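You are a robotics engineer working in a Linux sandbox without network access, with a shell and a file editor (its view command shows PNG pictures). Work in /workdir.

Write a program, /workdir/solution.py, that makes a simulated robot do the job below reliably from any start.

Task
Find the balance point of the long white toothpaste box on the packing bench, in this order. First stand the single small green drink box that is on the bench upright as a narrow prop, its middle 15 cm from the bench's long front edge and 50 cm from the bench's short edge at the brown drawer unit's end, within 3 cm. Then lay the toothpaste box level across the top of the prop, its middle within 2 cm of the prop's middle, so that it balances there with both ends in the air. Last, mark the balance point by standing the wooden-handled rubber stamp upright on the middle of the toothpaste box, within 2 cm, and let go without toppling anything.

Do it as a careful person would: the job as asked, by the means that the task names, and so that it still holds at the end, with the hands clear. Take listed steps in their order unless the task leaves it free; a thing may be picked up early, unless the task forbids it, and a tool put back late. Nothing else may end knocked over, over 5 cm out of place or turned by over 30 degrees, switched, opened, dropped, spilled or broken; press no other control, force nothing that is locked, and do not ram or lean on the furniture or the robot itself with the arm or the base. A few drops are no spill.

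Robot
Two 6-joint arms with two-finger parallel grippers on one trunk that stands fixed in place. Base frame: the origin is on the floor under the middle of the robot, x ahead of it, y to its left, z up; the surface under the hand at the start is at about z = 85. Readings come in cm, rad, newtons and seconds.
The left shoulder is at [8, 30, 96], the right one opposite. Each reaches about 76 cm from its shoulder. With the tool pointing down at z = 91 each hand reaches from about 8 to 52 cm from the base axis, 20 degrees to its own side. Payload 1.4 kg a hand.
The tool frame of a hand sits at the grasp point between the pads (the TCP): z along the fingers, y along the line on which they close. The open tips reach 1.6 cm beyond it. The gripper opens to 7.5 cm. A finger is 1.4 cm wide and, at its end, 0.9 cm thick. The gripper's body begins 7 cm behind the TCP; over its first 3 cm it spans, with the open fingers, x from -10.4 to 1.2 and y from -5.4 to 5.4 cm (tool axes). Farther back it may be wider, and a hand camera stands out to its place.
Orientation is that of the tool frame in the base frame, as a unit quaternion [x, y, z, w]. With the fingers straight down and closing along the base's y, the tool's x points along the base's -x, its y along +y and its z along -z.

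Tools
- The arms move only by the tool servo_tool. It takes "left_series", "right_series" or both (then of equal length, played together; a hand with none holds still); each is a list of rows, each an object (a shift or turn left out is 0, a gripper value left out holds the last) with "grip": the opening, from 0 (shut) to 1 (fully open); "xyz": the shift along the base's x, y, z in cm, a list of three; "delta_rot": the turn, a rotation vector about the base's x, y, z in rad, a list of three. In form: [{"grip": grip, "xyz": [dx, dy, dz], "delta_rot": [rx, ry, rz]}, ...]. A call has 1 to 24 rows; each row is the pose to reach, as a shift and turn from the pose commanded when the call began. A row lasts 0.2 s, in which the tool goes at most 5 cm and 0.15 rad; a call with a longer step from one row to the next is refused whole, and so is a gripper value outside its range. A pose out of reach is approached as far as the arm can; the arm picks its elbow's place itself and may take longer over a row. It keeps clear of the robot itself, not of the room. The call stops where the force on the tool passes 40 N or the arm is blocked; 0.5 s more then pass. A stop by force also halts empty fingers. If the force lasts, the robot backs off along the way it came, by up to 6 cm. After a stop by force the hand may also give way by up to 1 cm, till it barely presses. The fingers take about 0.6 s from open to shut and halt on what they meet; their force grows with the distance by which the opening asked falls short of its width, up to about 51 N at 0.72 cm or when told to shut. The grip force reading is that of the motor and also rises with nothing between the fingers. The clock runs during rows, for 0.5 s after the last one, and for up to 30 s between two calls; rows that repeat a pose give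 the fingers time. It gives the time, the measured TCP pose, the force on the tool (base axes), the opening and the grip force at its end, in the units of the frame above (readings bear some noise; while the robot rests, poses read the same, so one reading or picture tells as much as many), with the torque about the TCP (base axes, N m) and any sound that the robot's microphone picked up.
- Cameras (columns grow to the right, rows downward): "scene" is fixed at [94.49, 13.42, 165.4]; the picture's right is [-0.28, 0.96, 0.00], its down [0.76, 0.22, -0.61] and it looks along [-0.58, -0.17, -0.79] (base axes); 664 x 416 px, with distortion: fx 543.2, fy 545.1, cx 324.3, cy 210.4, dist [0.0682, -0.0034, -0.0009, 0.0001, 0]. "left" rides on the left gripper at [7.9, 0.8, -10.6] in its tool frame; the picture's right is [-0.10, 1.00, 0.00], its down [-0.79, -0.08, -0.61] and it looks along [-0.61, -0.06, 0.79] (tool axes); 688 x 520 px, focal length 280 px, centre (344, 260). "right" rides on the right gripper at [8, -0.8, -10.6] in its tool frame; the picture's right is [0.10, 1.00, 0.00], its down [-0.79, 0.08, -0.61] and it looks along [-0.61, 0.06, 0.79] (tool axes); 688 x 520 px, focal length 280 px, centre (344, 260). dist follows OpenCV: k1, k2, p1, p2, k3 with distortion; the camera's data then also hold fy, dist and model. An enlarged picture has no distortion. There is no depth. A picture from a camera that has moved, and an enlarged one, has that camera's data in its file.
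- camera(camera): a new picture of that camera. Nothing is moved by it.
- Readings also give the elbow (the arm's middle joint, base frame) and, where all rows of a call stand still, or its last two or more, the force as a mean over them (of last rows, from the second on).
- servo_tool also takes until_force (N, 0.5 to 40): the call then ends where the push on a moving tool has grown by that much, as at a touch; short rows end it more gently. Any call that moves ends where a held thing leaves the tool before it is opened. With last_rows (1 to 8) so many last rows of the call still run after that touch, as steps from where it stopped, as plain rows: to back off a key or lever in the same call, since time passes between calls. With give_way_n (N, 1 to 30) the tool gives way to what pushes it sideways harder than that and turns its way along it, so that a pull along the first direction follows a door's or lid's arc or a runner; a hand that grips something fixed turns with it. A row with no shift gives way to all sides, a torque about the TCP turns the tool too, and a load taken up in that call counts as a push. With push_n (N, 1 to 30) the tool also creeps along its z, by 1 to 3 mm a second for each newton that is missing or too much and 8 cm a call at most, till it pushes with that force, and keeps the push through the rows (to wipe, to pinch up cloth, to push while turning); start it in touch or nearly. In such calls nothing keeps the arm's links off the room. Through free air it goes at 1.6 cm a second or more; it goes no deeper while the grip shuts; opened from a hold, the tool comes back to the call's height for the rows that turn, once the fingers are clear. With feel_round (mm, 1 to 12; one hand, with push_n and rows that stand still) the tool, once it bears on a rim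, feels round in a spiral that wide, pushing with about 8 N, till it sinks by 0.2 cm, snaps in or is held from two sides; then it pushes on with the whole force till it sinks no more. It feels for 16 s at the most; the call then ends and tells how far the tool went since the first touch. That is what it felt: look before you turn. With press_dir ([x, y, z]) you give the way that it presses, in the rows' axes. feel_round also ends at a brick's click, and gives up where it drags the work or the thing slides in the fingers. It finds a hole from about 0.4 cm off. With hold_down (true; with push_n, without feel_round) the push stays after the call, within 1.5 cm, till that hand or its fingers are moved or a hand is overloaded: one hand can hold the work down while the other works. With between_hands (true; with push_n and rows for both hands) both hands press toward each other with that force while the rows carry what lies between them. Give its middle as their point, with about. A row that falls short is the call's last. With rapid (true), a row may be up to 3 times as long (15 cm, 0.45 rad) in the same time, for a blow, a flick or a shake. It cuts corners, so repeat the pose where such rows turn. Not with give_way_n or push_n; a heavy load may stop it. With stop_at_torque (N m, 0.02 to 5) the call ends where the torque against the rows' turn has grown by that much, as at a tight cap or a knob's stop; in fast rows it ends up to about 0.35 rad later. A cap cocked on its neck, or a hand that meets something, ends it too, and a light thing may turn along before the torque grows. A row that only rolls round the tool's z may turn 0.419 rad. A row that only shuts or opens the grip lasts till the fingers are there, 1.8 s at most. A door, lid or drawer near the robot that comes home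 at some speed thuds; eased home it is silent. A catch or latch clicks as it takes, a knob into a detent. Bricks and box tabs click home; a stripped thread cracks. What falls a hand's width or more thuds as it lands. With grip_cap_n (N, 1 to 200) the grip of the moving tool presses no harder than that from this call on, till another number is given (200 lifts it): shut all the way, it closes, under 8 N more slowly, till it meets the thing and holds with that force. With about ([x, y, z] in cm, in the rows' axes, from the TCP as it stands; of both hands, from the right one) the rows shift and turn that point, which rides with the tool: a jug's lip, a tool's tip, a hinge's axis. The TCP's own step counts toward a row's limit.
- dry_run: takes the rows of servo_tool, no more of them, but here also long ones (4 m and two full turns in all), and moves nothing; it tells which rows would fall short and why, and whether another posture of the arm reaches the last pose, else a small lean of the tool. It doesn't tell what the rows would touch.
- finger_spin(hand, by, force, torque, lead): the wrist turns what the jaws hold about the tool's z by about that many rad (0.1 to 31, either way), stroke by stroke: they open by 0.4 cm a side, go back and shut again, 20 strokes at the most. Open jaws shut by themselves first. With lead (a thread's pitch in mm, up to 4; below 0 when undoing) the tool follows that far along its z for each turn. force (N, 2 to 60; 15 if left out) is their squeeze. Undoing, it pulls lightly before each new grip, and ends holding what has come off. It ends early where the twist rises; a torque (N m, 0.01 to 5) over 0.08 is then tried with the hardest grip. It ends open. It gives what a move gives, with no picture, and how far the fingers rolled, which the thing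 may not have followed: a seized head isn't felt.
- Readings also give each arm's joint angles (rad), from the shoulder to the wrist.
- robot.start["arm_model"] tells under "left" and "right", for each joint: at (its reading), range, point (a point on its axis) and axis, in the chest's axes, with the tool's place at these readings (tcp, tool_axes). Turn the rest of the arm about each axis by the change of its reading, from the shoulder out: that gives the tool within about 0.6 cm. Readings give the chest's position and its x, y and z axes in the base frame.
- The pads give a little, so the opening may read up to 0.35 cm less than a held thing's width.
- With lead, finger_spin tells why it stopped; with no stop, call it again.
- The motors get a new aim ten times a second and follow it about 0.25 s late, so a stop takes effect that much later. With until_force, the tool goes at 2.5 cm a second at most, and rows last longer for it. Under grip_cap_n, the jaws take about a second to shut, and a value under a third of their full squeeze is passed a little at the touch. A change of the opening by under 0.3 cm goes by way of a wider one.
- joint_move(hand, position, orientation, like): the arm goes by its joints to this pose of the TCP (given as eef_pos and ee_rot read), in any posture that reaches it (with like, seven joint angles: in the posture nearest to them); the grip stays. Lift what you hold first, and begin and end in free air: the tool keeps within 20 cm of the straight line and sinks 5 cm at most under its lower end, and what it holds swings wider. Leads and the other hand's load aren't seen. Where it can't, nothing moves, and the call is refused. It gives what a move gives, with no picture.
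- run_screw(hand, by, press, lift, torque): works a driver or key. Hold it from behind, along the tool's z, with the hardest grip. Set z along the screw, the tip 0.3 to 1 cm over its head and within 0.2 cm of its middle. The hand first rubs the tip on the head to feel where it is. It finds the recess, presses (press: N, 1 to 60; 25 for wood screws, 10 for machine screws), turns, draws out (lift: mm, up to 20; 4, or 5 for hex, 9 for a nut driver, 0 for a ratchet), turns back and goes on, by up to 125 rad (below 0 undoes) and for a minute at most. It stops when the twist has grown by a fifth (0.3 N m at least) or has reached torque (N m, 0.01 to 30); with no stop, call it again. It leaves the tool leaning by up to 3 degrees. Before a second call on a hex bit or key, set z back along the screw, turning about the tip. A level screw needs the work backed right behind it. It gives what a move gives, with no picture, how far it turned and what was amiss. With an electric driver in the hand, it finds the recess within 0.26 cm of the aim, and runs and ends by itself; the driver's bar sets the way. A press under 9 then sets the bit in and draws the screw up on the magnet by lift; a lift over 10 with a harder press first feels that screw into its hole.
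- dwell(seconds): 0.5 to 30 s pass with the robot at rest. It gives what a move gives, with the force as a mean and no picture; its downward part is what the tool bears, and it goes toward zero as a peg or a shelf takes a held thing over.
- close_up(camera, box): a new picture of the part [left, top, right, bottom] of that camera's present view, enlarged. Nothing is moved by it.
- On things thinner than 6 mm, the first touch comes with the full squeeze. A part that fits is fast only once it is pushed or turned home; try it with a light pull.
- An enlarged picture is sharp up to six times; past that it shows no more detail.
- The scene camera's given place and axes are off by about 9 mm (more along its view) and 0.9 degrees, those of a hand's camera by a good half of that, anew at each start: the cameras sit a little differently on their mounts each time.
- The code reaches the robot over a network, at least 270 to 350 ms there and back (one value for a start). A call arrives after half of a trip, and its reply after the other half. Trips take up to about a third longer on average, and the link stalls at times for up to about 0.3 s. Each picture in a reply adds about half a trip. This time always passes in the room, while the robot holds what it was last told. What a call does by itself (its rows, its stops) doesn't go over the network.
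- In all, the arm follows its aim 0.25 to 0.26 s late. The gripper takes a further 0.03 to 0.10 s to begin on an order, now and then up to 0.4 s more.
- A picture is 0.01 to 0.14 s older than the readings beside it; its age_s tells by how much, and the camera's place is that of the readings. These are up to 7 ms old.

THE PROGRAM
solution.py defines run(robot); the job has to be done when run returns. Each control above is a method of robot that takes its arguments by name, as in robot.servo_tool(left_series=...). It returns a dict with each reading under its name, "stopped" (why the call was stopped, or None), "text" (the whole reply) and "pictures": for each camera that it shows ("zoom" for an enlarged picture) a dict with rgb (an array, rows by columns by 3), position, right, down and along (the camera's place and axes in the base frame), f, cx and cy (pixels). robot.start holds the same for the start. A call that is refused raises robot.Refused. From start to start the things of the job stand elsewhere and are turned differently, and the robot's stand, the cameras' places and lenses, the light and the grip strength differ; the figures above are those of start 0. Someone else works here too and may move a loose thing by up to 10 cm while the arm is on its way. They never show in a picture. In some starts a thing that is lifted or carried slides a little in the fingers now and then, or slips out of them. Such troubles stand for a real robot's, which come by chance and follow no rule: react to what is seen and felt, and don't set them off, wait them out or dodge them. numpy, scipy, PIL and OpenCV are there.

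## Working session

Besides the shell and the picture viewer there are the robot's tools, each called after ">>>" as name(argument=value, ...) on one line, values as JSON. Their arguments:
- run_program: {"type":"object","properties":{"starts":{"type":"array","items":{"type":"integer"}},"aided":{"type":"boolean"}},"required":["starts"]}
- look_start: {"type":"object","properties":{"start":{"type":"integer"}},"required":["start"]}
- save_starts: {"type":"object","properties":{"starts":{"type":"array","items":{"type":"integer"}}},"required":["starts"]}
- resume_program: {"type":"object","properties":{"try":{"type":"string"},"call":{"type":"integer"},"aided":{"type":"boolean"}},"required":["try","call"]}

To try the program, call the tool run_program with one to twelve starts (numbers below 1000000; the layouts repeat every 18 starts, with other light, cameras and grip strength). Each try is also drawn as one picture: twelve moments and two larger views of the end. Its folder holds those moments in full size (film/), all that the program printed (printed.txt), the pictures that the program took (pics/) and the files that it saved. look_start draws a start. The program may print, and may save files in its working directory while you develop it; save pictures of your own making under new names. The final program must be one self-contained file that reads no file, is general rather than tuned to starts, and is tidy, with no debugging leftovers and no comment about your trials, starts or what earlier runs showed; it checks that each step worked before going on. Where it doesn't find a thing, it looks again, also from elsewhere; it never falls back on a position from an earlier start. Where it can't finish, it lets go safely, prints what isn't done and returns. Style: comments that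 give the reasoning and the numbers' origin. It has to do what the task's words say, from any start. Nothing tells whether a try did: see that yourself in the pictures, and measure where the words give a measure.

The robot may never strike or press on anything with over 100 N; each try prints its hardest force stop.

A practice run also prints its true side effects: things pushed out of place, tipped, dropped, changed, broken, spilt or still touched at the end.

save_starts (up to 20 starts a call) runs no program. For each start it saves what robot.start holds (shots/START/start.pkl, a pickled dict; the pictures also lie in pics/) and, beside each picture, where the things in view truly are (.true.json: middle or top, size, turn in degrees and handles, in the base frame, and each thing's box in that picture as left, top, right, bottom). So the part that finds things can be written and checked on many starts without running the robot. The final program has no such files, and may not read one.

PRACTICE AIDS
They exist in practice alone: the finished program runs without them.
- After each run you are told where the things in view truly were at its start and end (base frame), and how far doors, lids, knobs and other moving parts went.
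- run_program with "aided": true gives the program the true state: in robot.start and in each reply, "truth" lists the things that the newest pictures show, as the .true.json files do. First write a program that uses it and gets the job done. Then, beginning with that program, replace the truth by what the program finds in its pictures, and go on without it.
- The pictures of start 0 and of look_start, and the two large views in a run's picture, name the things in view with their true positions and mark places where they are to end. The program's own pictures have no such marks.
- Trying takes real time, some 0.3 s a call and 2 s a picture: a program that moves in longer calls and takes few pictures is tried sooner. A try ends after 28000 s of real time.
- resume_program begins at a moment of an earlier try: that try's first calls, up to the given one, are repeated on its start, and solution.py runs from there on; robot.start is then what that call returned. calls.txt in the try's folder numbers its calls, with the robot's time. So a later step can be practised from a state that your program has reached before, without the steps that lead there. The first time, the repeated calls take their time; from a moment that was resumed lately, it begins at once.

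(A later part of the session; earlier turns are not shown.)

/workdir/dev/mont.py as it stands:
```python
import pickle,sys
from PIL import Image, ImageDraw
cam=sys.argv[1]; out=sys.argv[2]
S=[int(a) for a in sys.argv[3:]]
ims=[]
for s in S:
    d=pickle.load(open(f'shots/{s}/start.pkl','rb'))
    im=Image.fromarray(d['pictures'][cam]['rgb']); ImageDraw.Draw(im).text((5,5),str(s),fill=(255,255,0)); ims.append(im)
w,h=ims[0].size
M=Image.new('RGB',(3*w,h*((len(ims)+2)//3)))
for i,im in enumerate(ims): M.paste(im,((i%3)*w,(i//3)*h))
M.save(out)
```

View /workdir/view/m1.png

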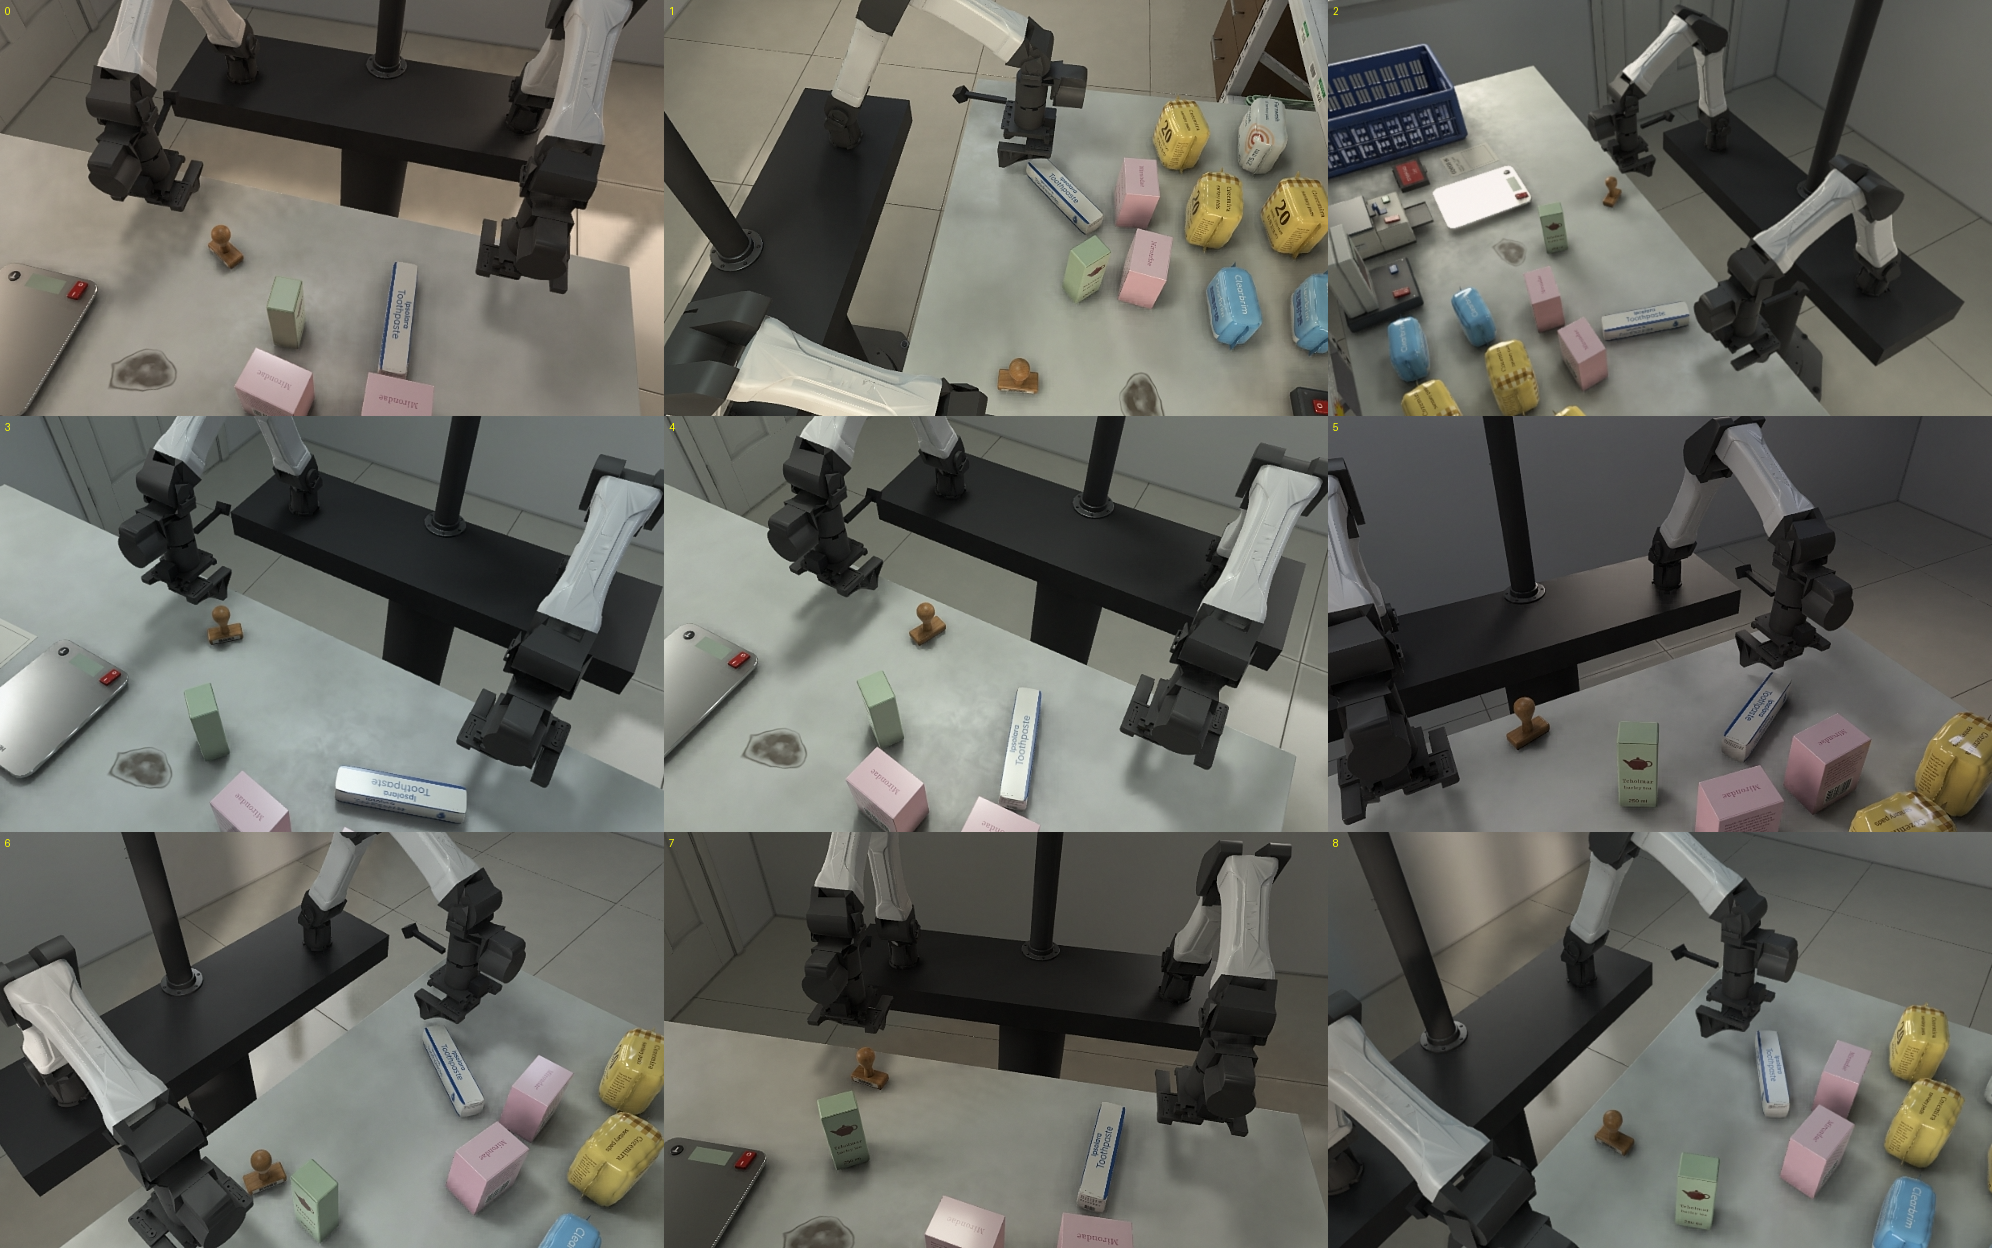

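View /workdir/view/m2.png

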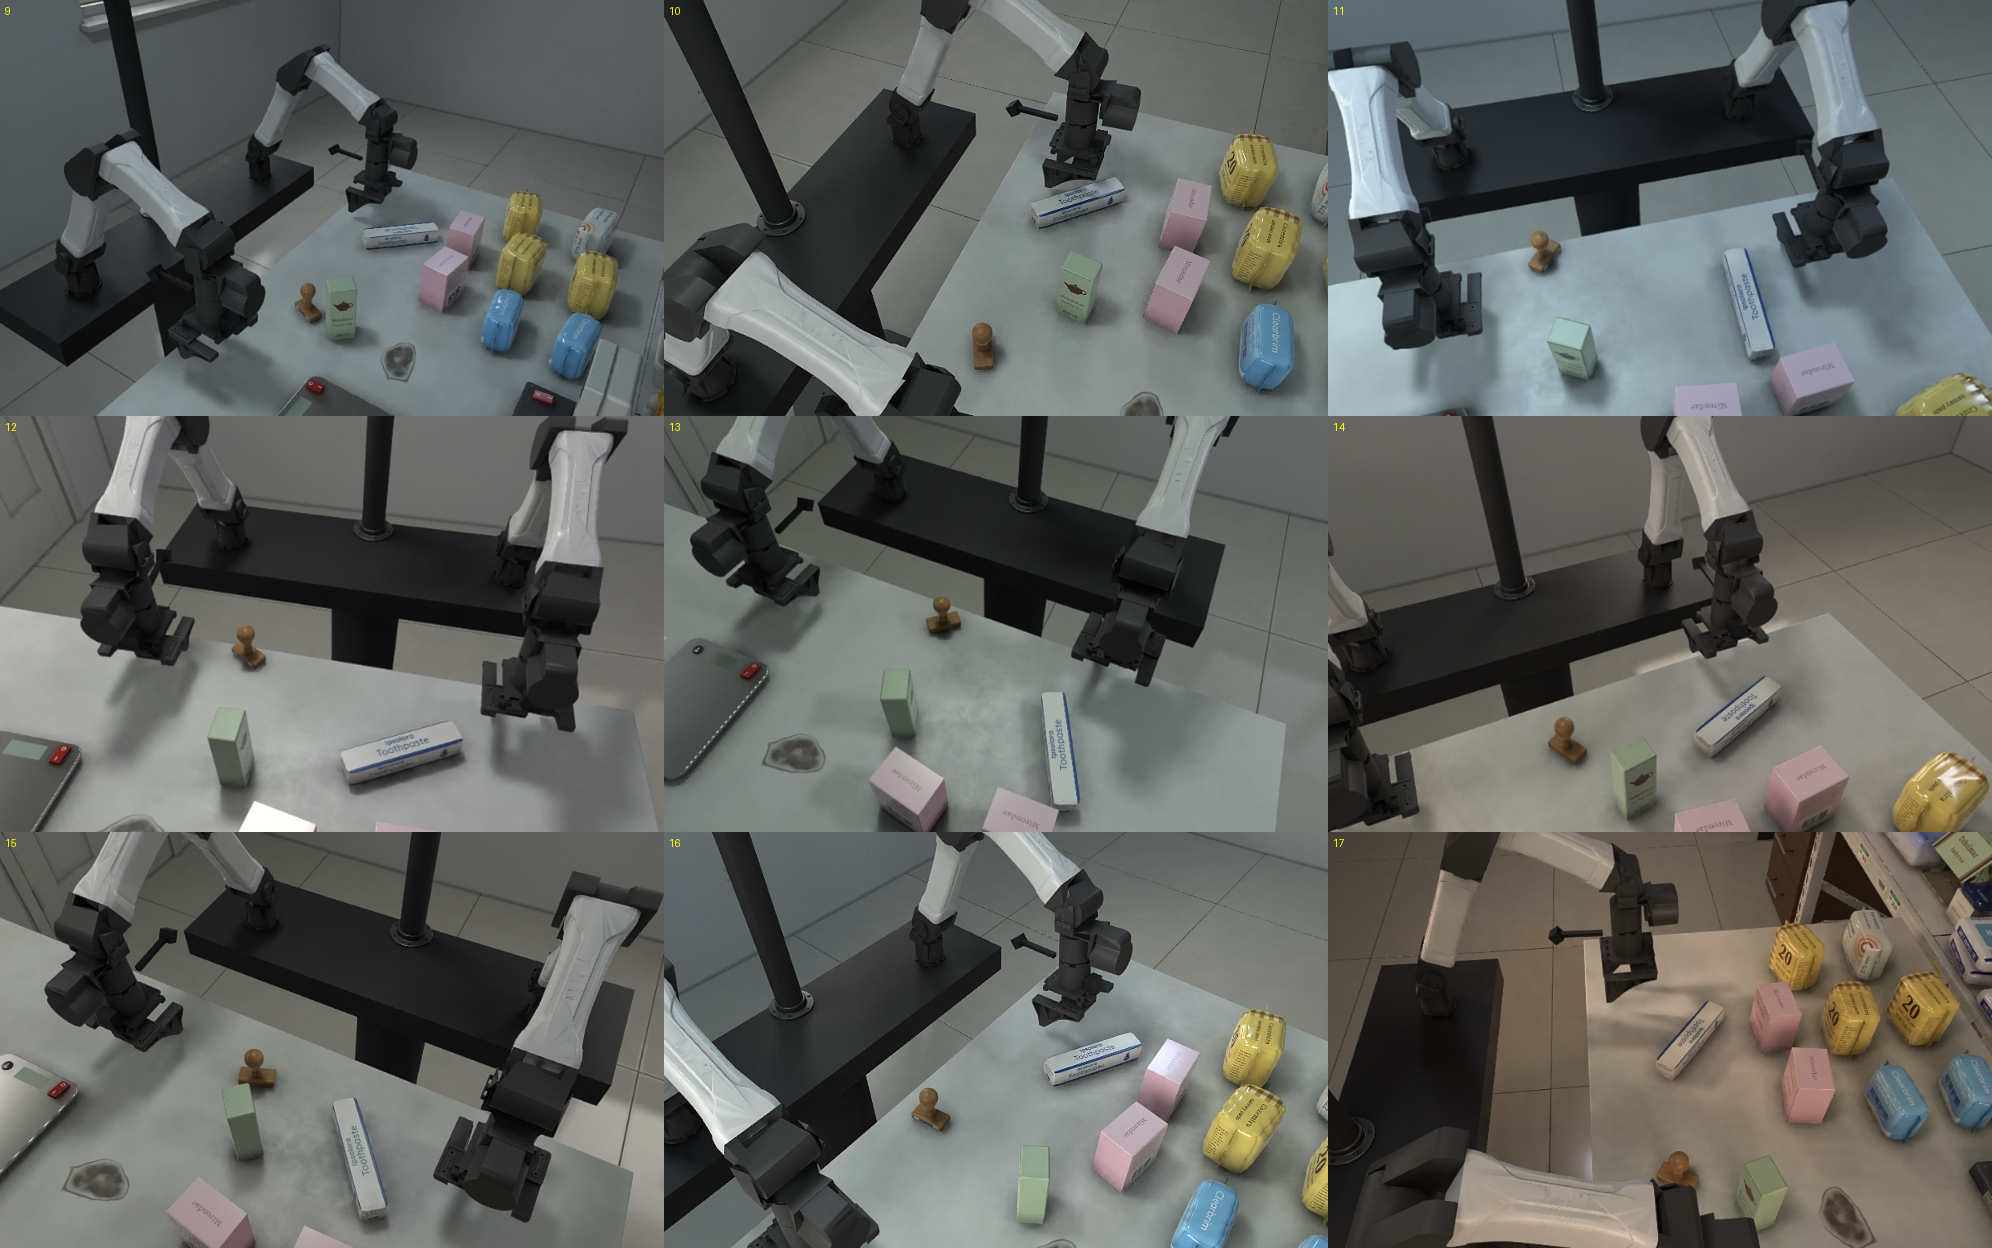

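```bash
cd /workdir; python3 dev/mont.py left view/m3.png 1 2 5 8 13 14; cat > dev/edge0.py <<'E'
import pickle,json,cv2,numpy as np
def proj(c,P):
    d=np.asarray(P,float)-c['position']; x=d@c['right']; y=d@c['down']; z=d@c['along']
    x=x/z;y=y/z
    if 'dist' in c:
        k1,k2,p1,p2,k3=c['dist']; r=x*x+y*y; s=1+k1*r+k2*r*r+k3*r**3
        x,y=x*s+2*p1*x*y+p2*(r+2*x*x), y*s+p1*(r+2*y*y)+2*p2*x*y
    return np.stack([c['f']*x+c['cx'],c.get('fy',c['f'])*y+c['cy']],-1)
ims=[]
for s,(cx,cy) in [(0,(72.5,-26)),(12,(72.5,-26)),(13,(67.5,-16)),(14,(67.5,-16)),(17,(72.5,-26)),(1,(67.5,-21))]:
    d=pickle.load(open(f'shots/{s}/start.pkl','rb')); c=d['pictures']['scene']; im=c['rgb'].copy()
    for hx,hy,col in [(35.5,73,(255,0,0)),(37.5,75,(0,255,0))]:
        P=[(cx-hx,y,85) for y in np.linspace(cy-hy,cy+hy,100)]+[(x,cy+hy,85) for x in np.linspace(cx-hx,cx+hx,50)]
        for p in proj(c,P): cv2.circle(im,tuple(int(round(v)) for v in p),1,col,-1)
    ims.append(im)
cv2.imwrite('view/e.png',np.vstack([np.hstack(ims[:3]),np.hstack(ims[3:])])[...,::-1])
E
python3 dev/edge0.py
```

```text
(no output)
```

View /workdir/view/e.png

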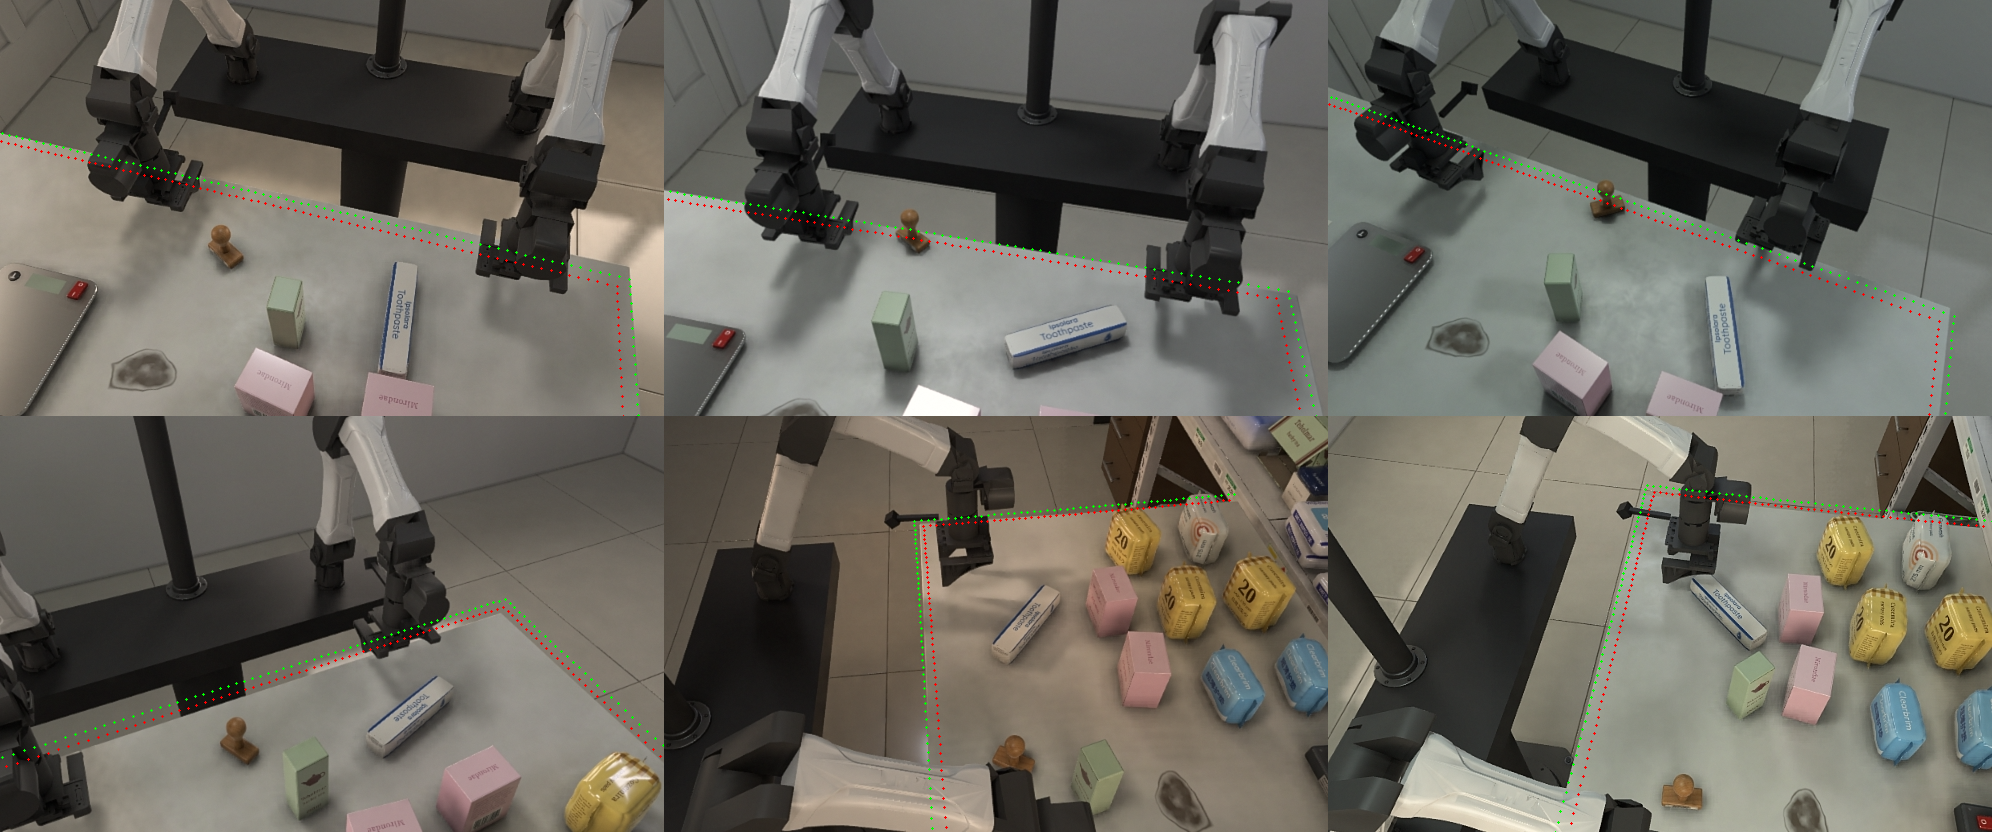

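View /workdir/view/m3.png

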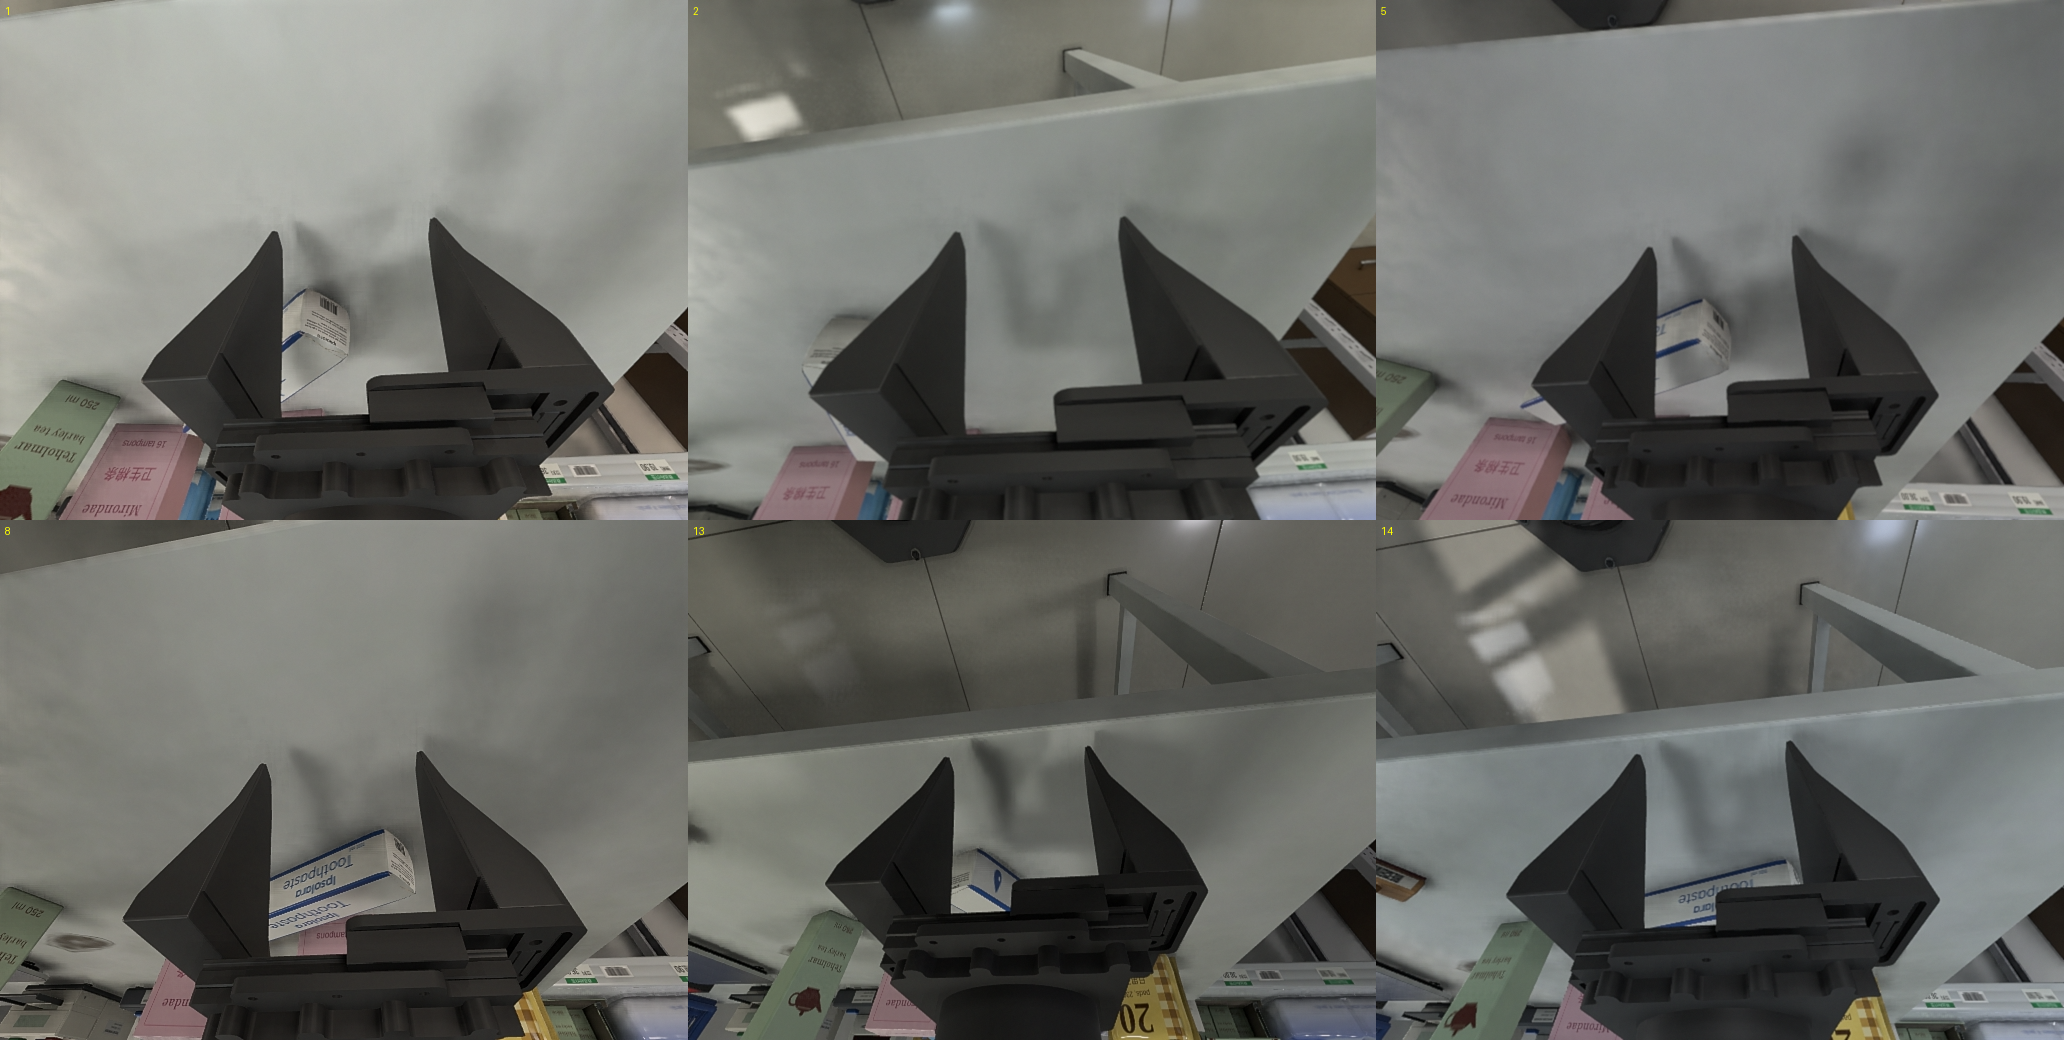

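```bash
cd /workdir; cat > dev/kin.py <<'E'
import numpy as np
from scipy.spatial.transform import Rotation as Rot
def rotv(v): return Rot.from_rotvec(v).as_matrix()
def logr(R): return Rot.from_matrix(R).as_rotvec()
def axrot(a,t):
    x,y,z=a; K=np.array([[0,-z,y],[z,0,-x],[-y,x,0]]); return np.eye(3)+np.sin(t)*K+(1-np.cos(t))*K@K
def toolR(yaw,tilt):
    return axrot((0,0,1),yaw)@axrot((0,1,0),-tilt)@np.diag([-1.,1,-1])
class Arm:
    def __init__(s,start,hand):
        m=start['arm_model'][hand]; k=[i for i,a in enumerate(m['axis']) if np.linalg.norm(a)>.5]; s.k=k
        c=np.array(start['chest position'])
        s.at=np.array(m['at'])[k]; s.rng=np.array(m['range'])[k]
        s.pt=np.array(m['point'])[k]+c; s.ax=np.array(m['axis'])[k]; s.ax/=np.linalg.norm(s.ax,axis=1)[:,None]
        s.tcp=np.array(m['tcp'])+c; s.R=Rot.from_matrix(np.array(m['tool_axes']).T).as_matrix()
    def fk(s,q,full=False):
        R=np.eye(3);t=np.zeros(3);P=[];A=[]
        for p,a,d in zip(s.pt,s.ax,q-s.at):
            P.append(R@p+t);A.append(R@a)
            r=axrot(a,d); t=t+R@(p-r@p); R=R@r
        if full: return R@s.tcp+t,R@s.R,np.array(P),np.array(A)
        return R@s.tcp+t,R@s.R
    def ik(s,p,R,q=None):
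        q=(s.at if q is None else q).copy()
        for i in range(60):
            p0,R0,P,A=s.fk(q,True)
            e=np.r_[(p-p0)/20,logr(R@R0.T)]
            if np.linalg.norm(e)<1e-4: return q
            J=np.vstack([np.cross(A,p0-P).T/20,A.T])
            dq=np.linalg.solve(J.T@J+1e-3*np.eye(6),J.T@e); dq*=min(1,.5/np.abs(dq).max())
            q=np.clip(q+dq,s.rng[:,0],s.rng[:,1])
        return None
E
cat > solution.py <<'E'
import sys,os,pickle,time
import numpy as np
from scipy.spatial.transform import Rotation as Rot
def rotv(v): return Rot.from_rotvec(v).as_matrix()
def logr(R): return Rot.from_matrix(R).as_rotvec()
def toolR(yaw,tilt): return rotv([0,0,np.radians(yaw)])@rotv([0,-np.radians(tilt),0])@np.diag([-1.,1,-1])
def run(robot):
    print(os.getcwd(), os.listdir('.'), os.path.exists('/workdir/dev/kin.py'))
    log=[('start',robot.start)]
    st=robot.start
    cmd={h:(np.array(st[h+'_eef_pos']),Rot.from_quat(st[h+'_ee_rot']).as_matrix()) for h in('left','right')}
    def mv(h,p,R,grip=None):
        p0,R0=cmd[h]; d=np.array(p)-p0; w=logr(R@R0.T)
        n=int(min(24,max(2,np.ceil(np.linalg.norm(d)/3),np.ceil(np.linalg.norm(w)/.1))))
        rows=[{'xyz':list(d*k/n),'delta_rot':list(w*k/n)} for k in range(1,n+1)]
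        if grip is not None:
            for r in rows:r['grip']=grip
        r=getattr(robot,'servo_tool')(**{h+'_series':rows}); cmd[h]=(np.array(p,float),R)
        Rm=Rot.from_quat(r[h+'_ee_rot']).as_matrix()
        print(h,p,'err',np.round(np.array(r[h+'_eef_pos'])-p,2),np.round(np.degrees(logr(Rm@R.T)),1),r[h+'_wrist_force'],r['stopped'],list(r['pictures']),r['time'])
        log.append(('move',r)); return r
    def pic(c):
        r=robot.camera(camera=c); log.append(('pic',r)); return r
    def zoom(c,b):
        r=robot.close_up(camera=c,box=b); log.append(('zoom',r)); print({k:(v if k!='rgb' else v.shape) for k,v in r['pictures']['zoom'].items()}); return r
    r=zoom('scene',[250,265,330,355]); print(r['text']); print(r.keys())
    zoom('scene',[190,215,260,280]); zoom('scene',[340,255,460,390])
    zoom('scene',[450,130,640,310]); zoom('scene',[60,60,240,220])
    r=mv('left',[40,30,100],toolR(0,0)); print(r['text'])
    mv('right',[40,-30,100],toolR(0,0))
    for p,y,t in [([44,-14,106],30,30),([50,-10,104],30,45),([55,-6,100],20,45),([45,-20,100],45,55),([48,-10,108],0,60),([48,-10,108],60,60),([50,-10,104],30,45)]:
        mv('right',p,toolR(y,t)); pic('right')
    pic('scene')
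    mv('right',[30,-40,105],toolR(0,20))
    for p,y,t in [([45,20,102],-20,20),([50,14,97],4,35),([48,10,106],-30,45),([48,10,106],-60,45),([42,42,102],0,0),([42,42,102],90,0),([42,42,102],-90,0)]:
        mv('left',p,toolR(y,t)); pic('left')
    pic('scene')
    pickle.dump(log,open('log.pkl','wb'))
E
```

```text
(no output)
```

>>> run_program(starts=[0], aided=true)

```text
start 0: the program ran to its end; ended at 53 s after 38 calls; force stops 0; side effects: none; picture: runs/002_start0/film.png
truly, at the start (base frame, cm): barley tea drink box middle [61.1, -1.9, 91.2], turned -176.0 degrees; packing bench top [72.5, -26.0, 85.0], turned -90.0 degrees; toothpaste box middle [55.5, 14.1, 86.9], turned 4.0 degrees; rubber stamp middle [50.4, -16.7, 88.9], turned 60.0 degrees; scale power switch middle [63.9, -36.2, 87.2], turned to -9.0 degrees (shut -9.0, open 9.0); bench scale tare button middle [63.9, -47.5, 86.9], slid to -0.0 (shut 0.0, open 0.2); pink tampon box middle [70.5, 16.0, 90.0], turned -87.0 degrees; bench scale middle [72.5, -42.0, 85.9], turned -90.0 degrees; goods-in card middle [70.5, -60.5, 85.0], turned -87.0 degrees; pink tampon box middle [72.0, 0.0, 90.0], turned -99.0 degrees
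truly, at the end (base frame, cm): barley tea drink box middle [61.1, -1.9, 91.2], turned -176.0 degrees; packing bench top [72.5, -26.0, 85.0], turned -90.0 degrees; toothpaste box middle [55.5, 14.1, 86.9], turned 4.0 degrees; rubber stamp middle [50.4, -16.7, 88.9], turned 60.0 degrees; pink tampon box middle [70.5, 16.0, 90.0], turned -87.0 degrees; scale power switch middle [63.9, -36.2, 87.2], turned to -9.0 degrees (shut -9.0, open 9.0); yellow pad pack middle [79.0, 32.0, 90.4], turned -76.0 degrees; bench scale tare button middle [63.9, -47.5, 86.9], slid to -0.0 (shut 0.0, open 0.2)
truly, parts that move: scale power switch turns from -9 (shut) to 9 (open) degrees: -9 at the start, -9 to -9 on the way, -9 at the end; bench scale tare button slides from 0 (shut) to 2 (open) mm: -0 at the start, -0 to -0 on the way, -0 at the end; reader power switch turns from -9 (shut) to 9 (open) degrees: -9 at the start, -9 to -9 on the way, -9 at the end
own': array([ 0.7627,  0.2229, -0.6072]), 'along': array([-0.5828, -0.1703, -0.7946]), 'f': 1423.8, 'cx': 782.7, 'cy': 389.8, 'age_s': 0.094, 'rgb': (415, 664, 3)}
left [40, 30, 100] err [-0.11  0.06 -0.23] [-0.2  0.5 -0.1] [-7.0, 1.6, -3.9] None [] 4.1
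time: 4.1
left_eef_pos: [39.89, 30.06, 99.77]
left_ee_rot: [0.001, 1.0, -0.002, -0.004]
left_wrist_force: [-7.0, 1.6, -3.9]
left_torque: [-0.01, -0.06, 0.0]
left_gripper_width: 7.5
left_grasp_force: 0.2
left_joint angles: [-0.003, 0.454, 0.0, 1.197, 1.499, 1.566, -0.005]
left_elbow: [19.84, 30.0, 119.53]
right_eef_pos: [39.92, -29.98, 88.52]
right_ee_rot: [-0.002, 1.0, 0.003, 0.004]
right_wrist_force: [-0.6, -0.1, -0.1]
right_torque: [0.0, -0.02, -0.01]
right_gripper_width: 7.48
right_grasp_force: 0.1
right_joint angles: [-0.002, 0.466, 0.0, 1.625, 1.04, 1.566, -0.005]
right_elbow: [19.62, -30.15, 119.38]
left joints allow a turn about the tool's z of: [2.094, -2.094]
chest position: [-0.0, 0.01, 96.01]
chest axes: [[1.0, 0.0, 0.0], [0.0, 1.0, 0.0], [0.0, 0.0, 1.0]]
right [40, -30, 100] err [-0.25 -0.05 -0.24] [ 0.2 -0.1  0.1] [-5.9, -0.8, -4.2] None [] 5.8
right [44, -14, 106] err [-0.01 -0.34 -0.45] [-0.6  0.7 -0.5] [4.8, 1.1, 4.3] None [] 8.3
right [50, -10, 104] err [-0.02 -0.31  0.34] [ 0.1 -0.3 -0.3] [5.8, 1.6, 2.9] None [] 10.4
right [55, -6, 100] err [-0.09 -0.19  0.39] [ 0.2 -0.3  0.4] [-10.5, -6.2, -4.7] None [] 12.5
right [45, -20, 100] err [ 0.07 -0.09 -0.14] [-0.2  0.2 -0.2] [5.9, 0.7, 2.2] None [] 15.1
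right [48, -10, 108] err [-0.12 -0.14  0.07] [ 0.1 -0.3  0.2] [-5.1, -4.2, -4.4] None [] 18.1
right [48, -10, 108] err [-0.18  0.09  0.06] [ 0.4 -0.2 -0.5] [-5.3, -1.1, -5.7] None [] 21.6
right [50, -10, 104] err [-0.1  -0.19  0.09] [ 0.1 -0.7  0.1] [-4.8, -2.6, -2.8] None [] 24.4
right [30, -40, 105] err [ 0.16  0.11 -0.44] [ 0.4  0.7 -0.2] [2.3, 1.3, -1.1] None [] 29.1
left [45, 20, 102] err [ 0.09  0.08 -0.47] [0.3 0.9 0.7] [-4.9, 1.0, -2.7] None [] 31.0
left [50, 14, 97] err [-0.13  0.08  0.75] [-0.4 -0.7 -0. ] [-3.4, 2.2, 1.3] None [] 33.5
left [48, 10, 106] err [ 0.08  0.11 -0.73] [0.3 0.9 0.8] [-4.8, 1.8, -4.7] None [] 36.5
left [48, 10, 106] err [-0.18 -0.06  0.11] [-0.1 -0.2  0.3] [-10.7, 1.0, -5.7] None [] 39.1
left [42, 42, 102] err [ 1.   -6.63  1.  ] [ -4.6  -8.8 -12.2] [-5.6, -2.0, -3.4] None [] 42.7
left [42, 42, 102] err [ 1.43 -6.66  0.35] [  8.5  -4.6 -11.9] [2.8, 0.7, 0.8] None [] 47.3
left [42, 42, 102] err [ 1.07 -6.36  0.49] [-10.2  -2.9  67.7] [7.7, 1.8, 4.0] None [] 51.4
```

```bash
cd /workdir; ls runs/002_start0 runs/002_start0/pics | head -70 | tr '\n' ' '; head -c 2500 runs/002_start0/printed.txt; tail -5 runs/002_start0/calls.txt | cut -c1-300
```

```text
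runs/002_start0: calls.txt film film.png log.pkl pics printed.txt solution.py  runs/002_start0/pics: 000_left.json 000_left.png 000_right.json 000_right.png 000_scene.json 000_scene.png 001_zoom.json 001_zoom.png 002_zoom.json 002_zoom.png 003_zoom.json 003_zoom.png 004_zoom.json 004_zoom.png 005_zoom.json 005_zoom.png 010_right.json 010_right.png 012_right.json 012_right.png 015_right.json 015_right.png 017_right.json 017_right.png 020_right.json 020_right.png 022_right.json 022_right.png 025_right.json 025_right.png 026_scene.json 026_scene.png 030_left.json 030_left.png 032_left.json 032_left.png 035_left.json 035_left.png 037_left.json 037_left.png 040_left.json 040_left.png 042_left.json 042_left.png 045_left.json 045_left.png 046_scene.json 046_scene.png /workdir/runs/002_start0 ['.link', 'solution.py', 'printed.txt', 'pics'] True
{'position': array([ 94.49,  13.42, 165.4 ]), 'right': array([-0.2805,  0.9599,  0.    ]), 'down': array([ 0.7627,  0.2229, -0.6072]), 'along': array([-0.5828, -0.1703, -0.7946]), 'f': 2527.4, 'cx': 491.3, 'cy': -252.9, 'age_s': 0.113, 'rgb': (415, 664, 3)}
4.65 times; it has an f, cx and cy of its own
dict_keys(['stopped', 'text', '4.65 times; it has an f, cx and cy of its own', 'truth', 'pictures'])
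{'position': array([ 94.49,  13.42, 165.4 ]), 'right': array([-0.2805,  0.9599,  0.    ]), 'down': array([ 0.7627,  0.2229, -0.6072]), 'along': array([-0.5828, -0.1703, -0.7946]), 'f': 3486.4, 'cx': 966.9, 'cy': -29.3, 'age_s': 0.08, 'rgb': (415, 664, 3)}
{'position': array([ 94.49,  13.42, 165.4 ]), 'right': array([-0.2805,  0.9599,  0.    ]), 'down': array([ 0.7627,  0.2229, -0.6072]), 'along': array([-0.5828, -0.1703, -0.7946]), 'f': 1687.9, 'cx': 97.8, 'cy': -137.7, 'age_s': 0.093, 'rgb': (415, 664, 3)}
{'position': array([ 94.49,  13.42, 165.4 ]), 'right': array([-0.2805,  0.9599,  0.    ]), 'down': array([ 0.7627,  0.2229, -0.6072]), 'along': array([-0.5828, -0.1703, -0.7946]), 'f': 1263.7, 'cx': -109.6, 'cy': 185.3, 'age_s': 0.107, 'rgb': (415, 664, 3)}
{'position': array([ 94.49,  13.42, 165.4 ]), 'right': array([-0.2805,  0.9599,  0.    ]), 'down': array([ 0.7627,  0.2229, -0.6072]), 'along': array([-0.5828, -0.1703, -0.7946]), 'f': 1423.8, 'cx': 782.7, 'cy': 389.8, 'age_s': 0.094, 'rgb': (415, 664, 3)}
left [40, 30, 100] err [-0.11  0.06 -0.23] [-0.2  0.5 -0.1] [-7.0, 1.6, -3.9] None [] 4.1
time: 4.1
left_eef_pos: [39.89, 30.06, 99.77]
left_ee_rot: [0.001, 1.0, -0.002, -0.004]
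left_wrist_force: [-7.0, 1.6, -3.9]
left_torque: [-0.01, -0.06, 0.0]
left_gripper_width: 7.5
left_grasp_force: 0.2
left_joint angles: [-0.003, 0.454, 0.0, 1.197, 1.499, 1.566, -0.005]
left_elbow: [19.84, 30.0, 119.53]
right_eef_pos: [39.92, -29.98, 88.52]
right_ee_rot: [-0.002, 1.0, 0.003, 0.004]
right_wrist_force: [-0.6, -0.1, -0.1]
right_torque: [0.0, -0.02, -0.01]
right_gripper_width: 7.48
right_grasp_force: 0.1
right_joint angles: [-0.002, 0.466, 0.0, 1.625, 1.04, 1.566, -0.005]
right_elbow: [19.62, -30.15, 119.38]
left joints allow a turn about the tool's z of: [2.094, -2.094]
chest position: [-0.0, 0.01, 96.01]
chest axes: [[1.0, 0.0, 0.0], [0.0, 1.0, 0.0], [0.0, 0.0, 1.0]]
right [40, -30, 100] err [-0.25 -0.05 -0.24] [ 0.2 -0.1  0.1] [-5.9, -0.8, -4.2] None [] 5.8
right [44, -14, 106] err [-0.34 47.3 s servo_tool
35 47.6 s camera
36 51.4 s servo_tool
37 51.8 s camera
38 52.3 s camera
```

View /workdir/runs/002_start0/film.png

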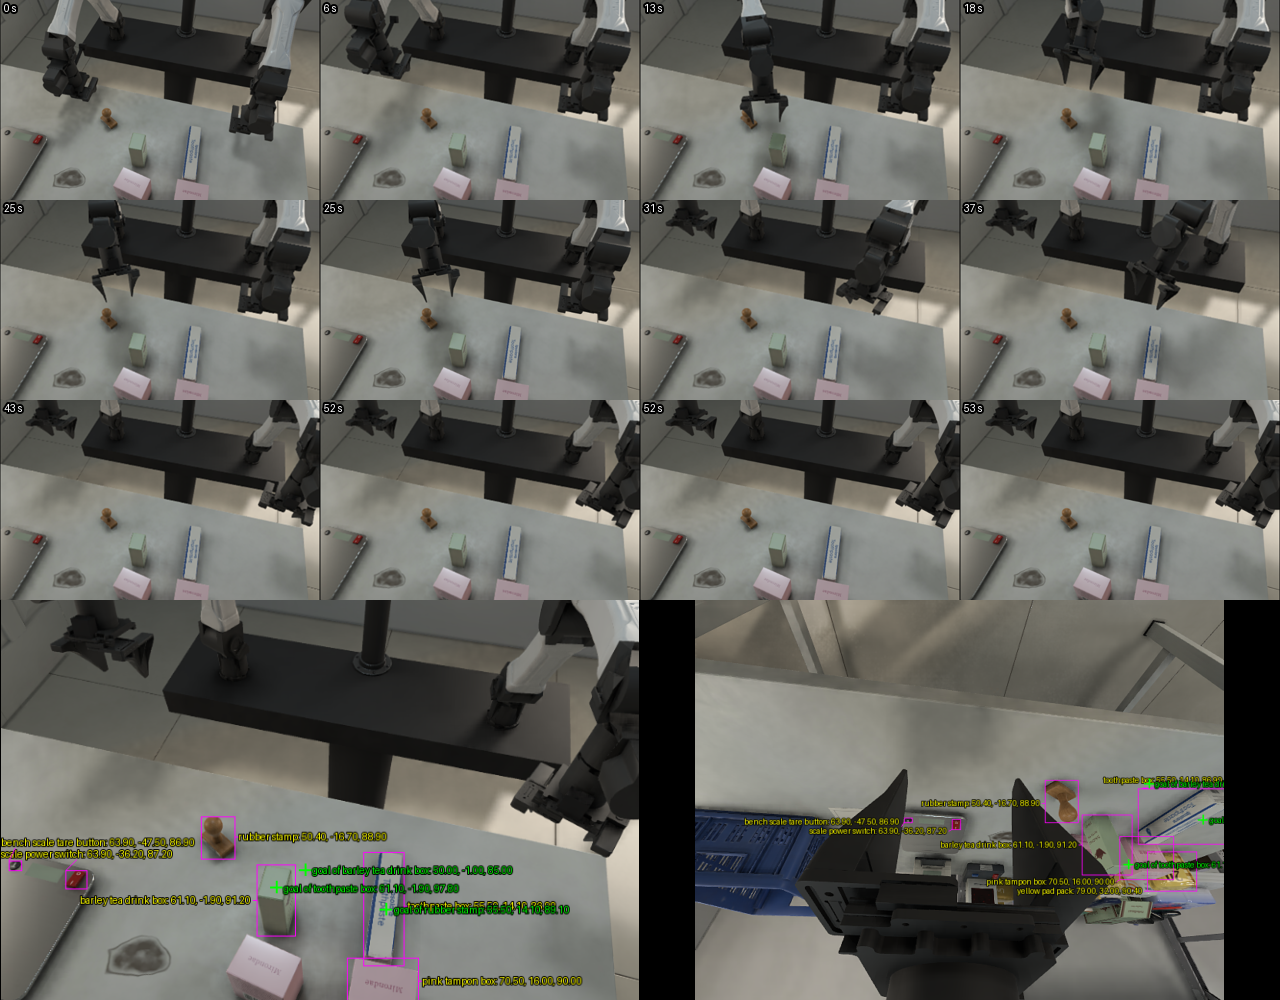

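```bash
cd /workdir; cat > dev/tile.py <<'E'
import sys
from PIL import Image, ImageDraw
out=sys.argv[1]; cols=int(sys.argv[2]); sc=float(sys.argv[3]); fs=sys.argv[4:]
ims=[Image.open(f).convert('RGB') for f in fs]
ims=[im.resize((int(im.width*sc),int(im.height*sc)),Image.LANCZOS) for im in ims]
w=max(i.width for i in ims);h=max(i.height for i in ims)
M=Image.new('RGB',(cols*w,h*((len(ims)+cols-1)//cols)))
for i,(im,f) in enumerate(zip(ims,fs)):
    ImageDraw.Draw(im).text((5,5),f[-28:],fill=(255,255,0)); M.paste(im,((i%cols)*w,(i//cols)*h))
M.save(out)
E
P=runs/002_start0/pics; python3 dev/tile.py view/a.png 2 1 $P/00[1-4]_zoom.png; python3 dev/tile.py view/b.png 3 0.85 $P/010_right.png $P/012_right.png $P/015_right.png $P/017_right.png $P/032_left.png $P/035_left.png
```

```text
(no output)
```

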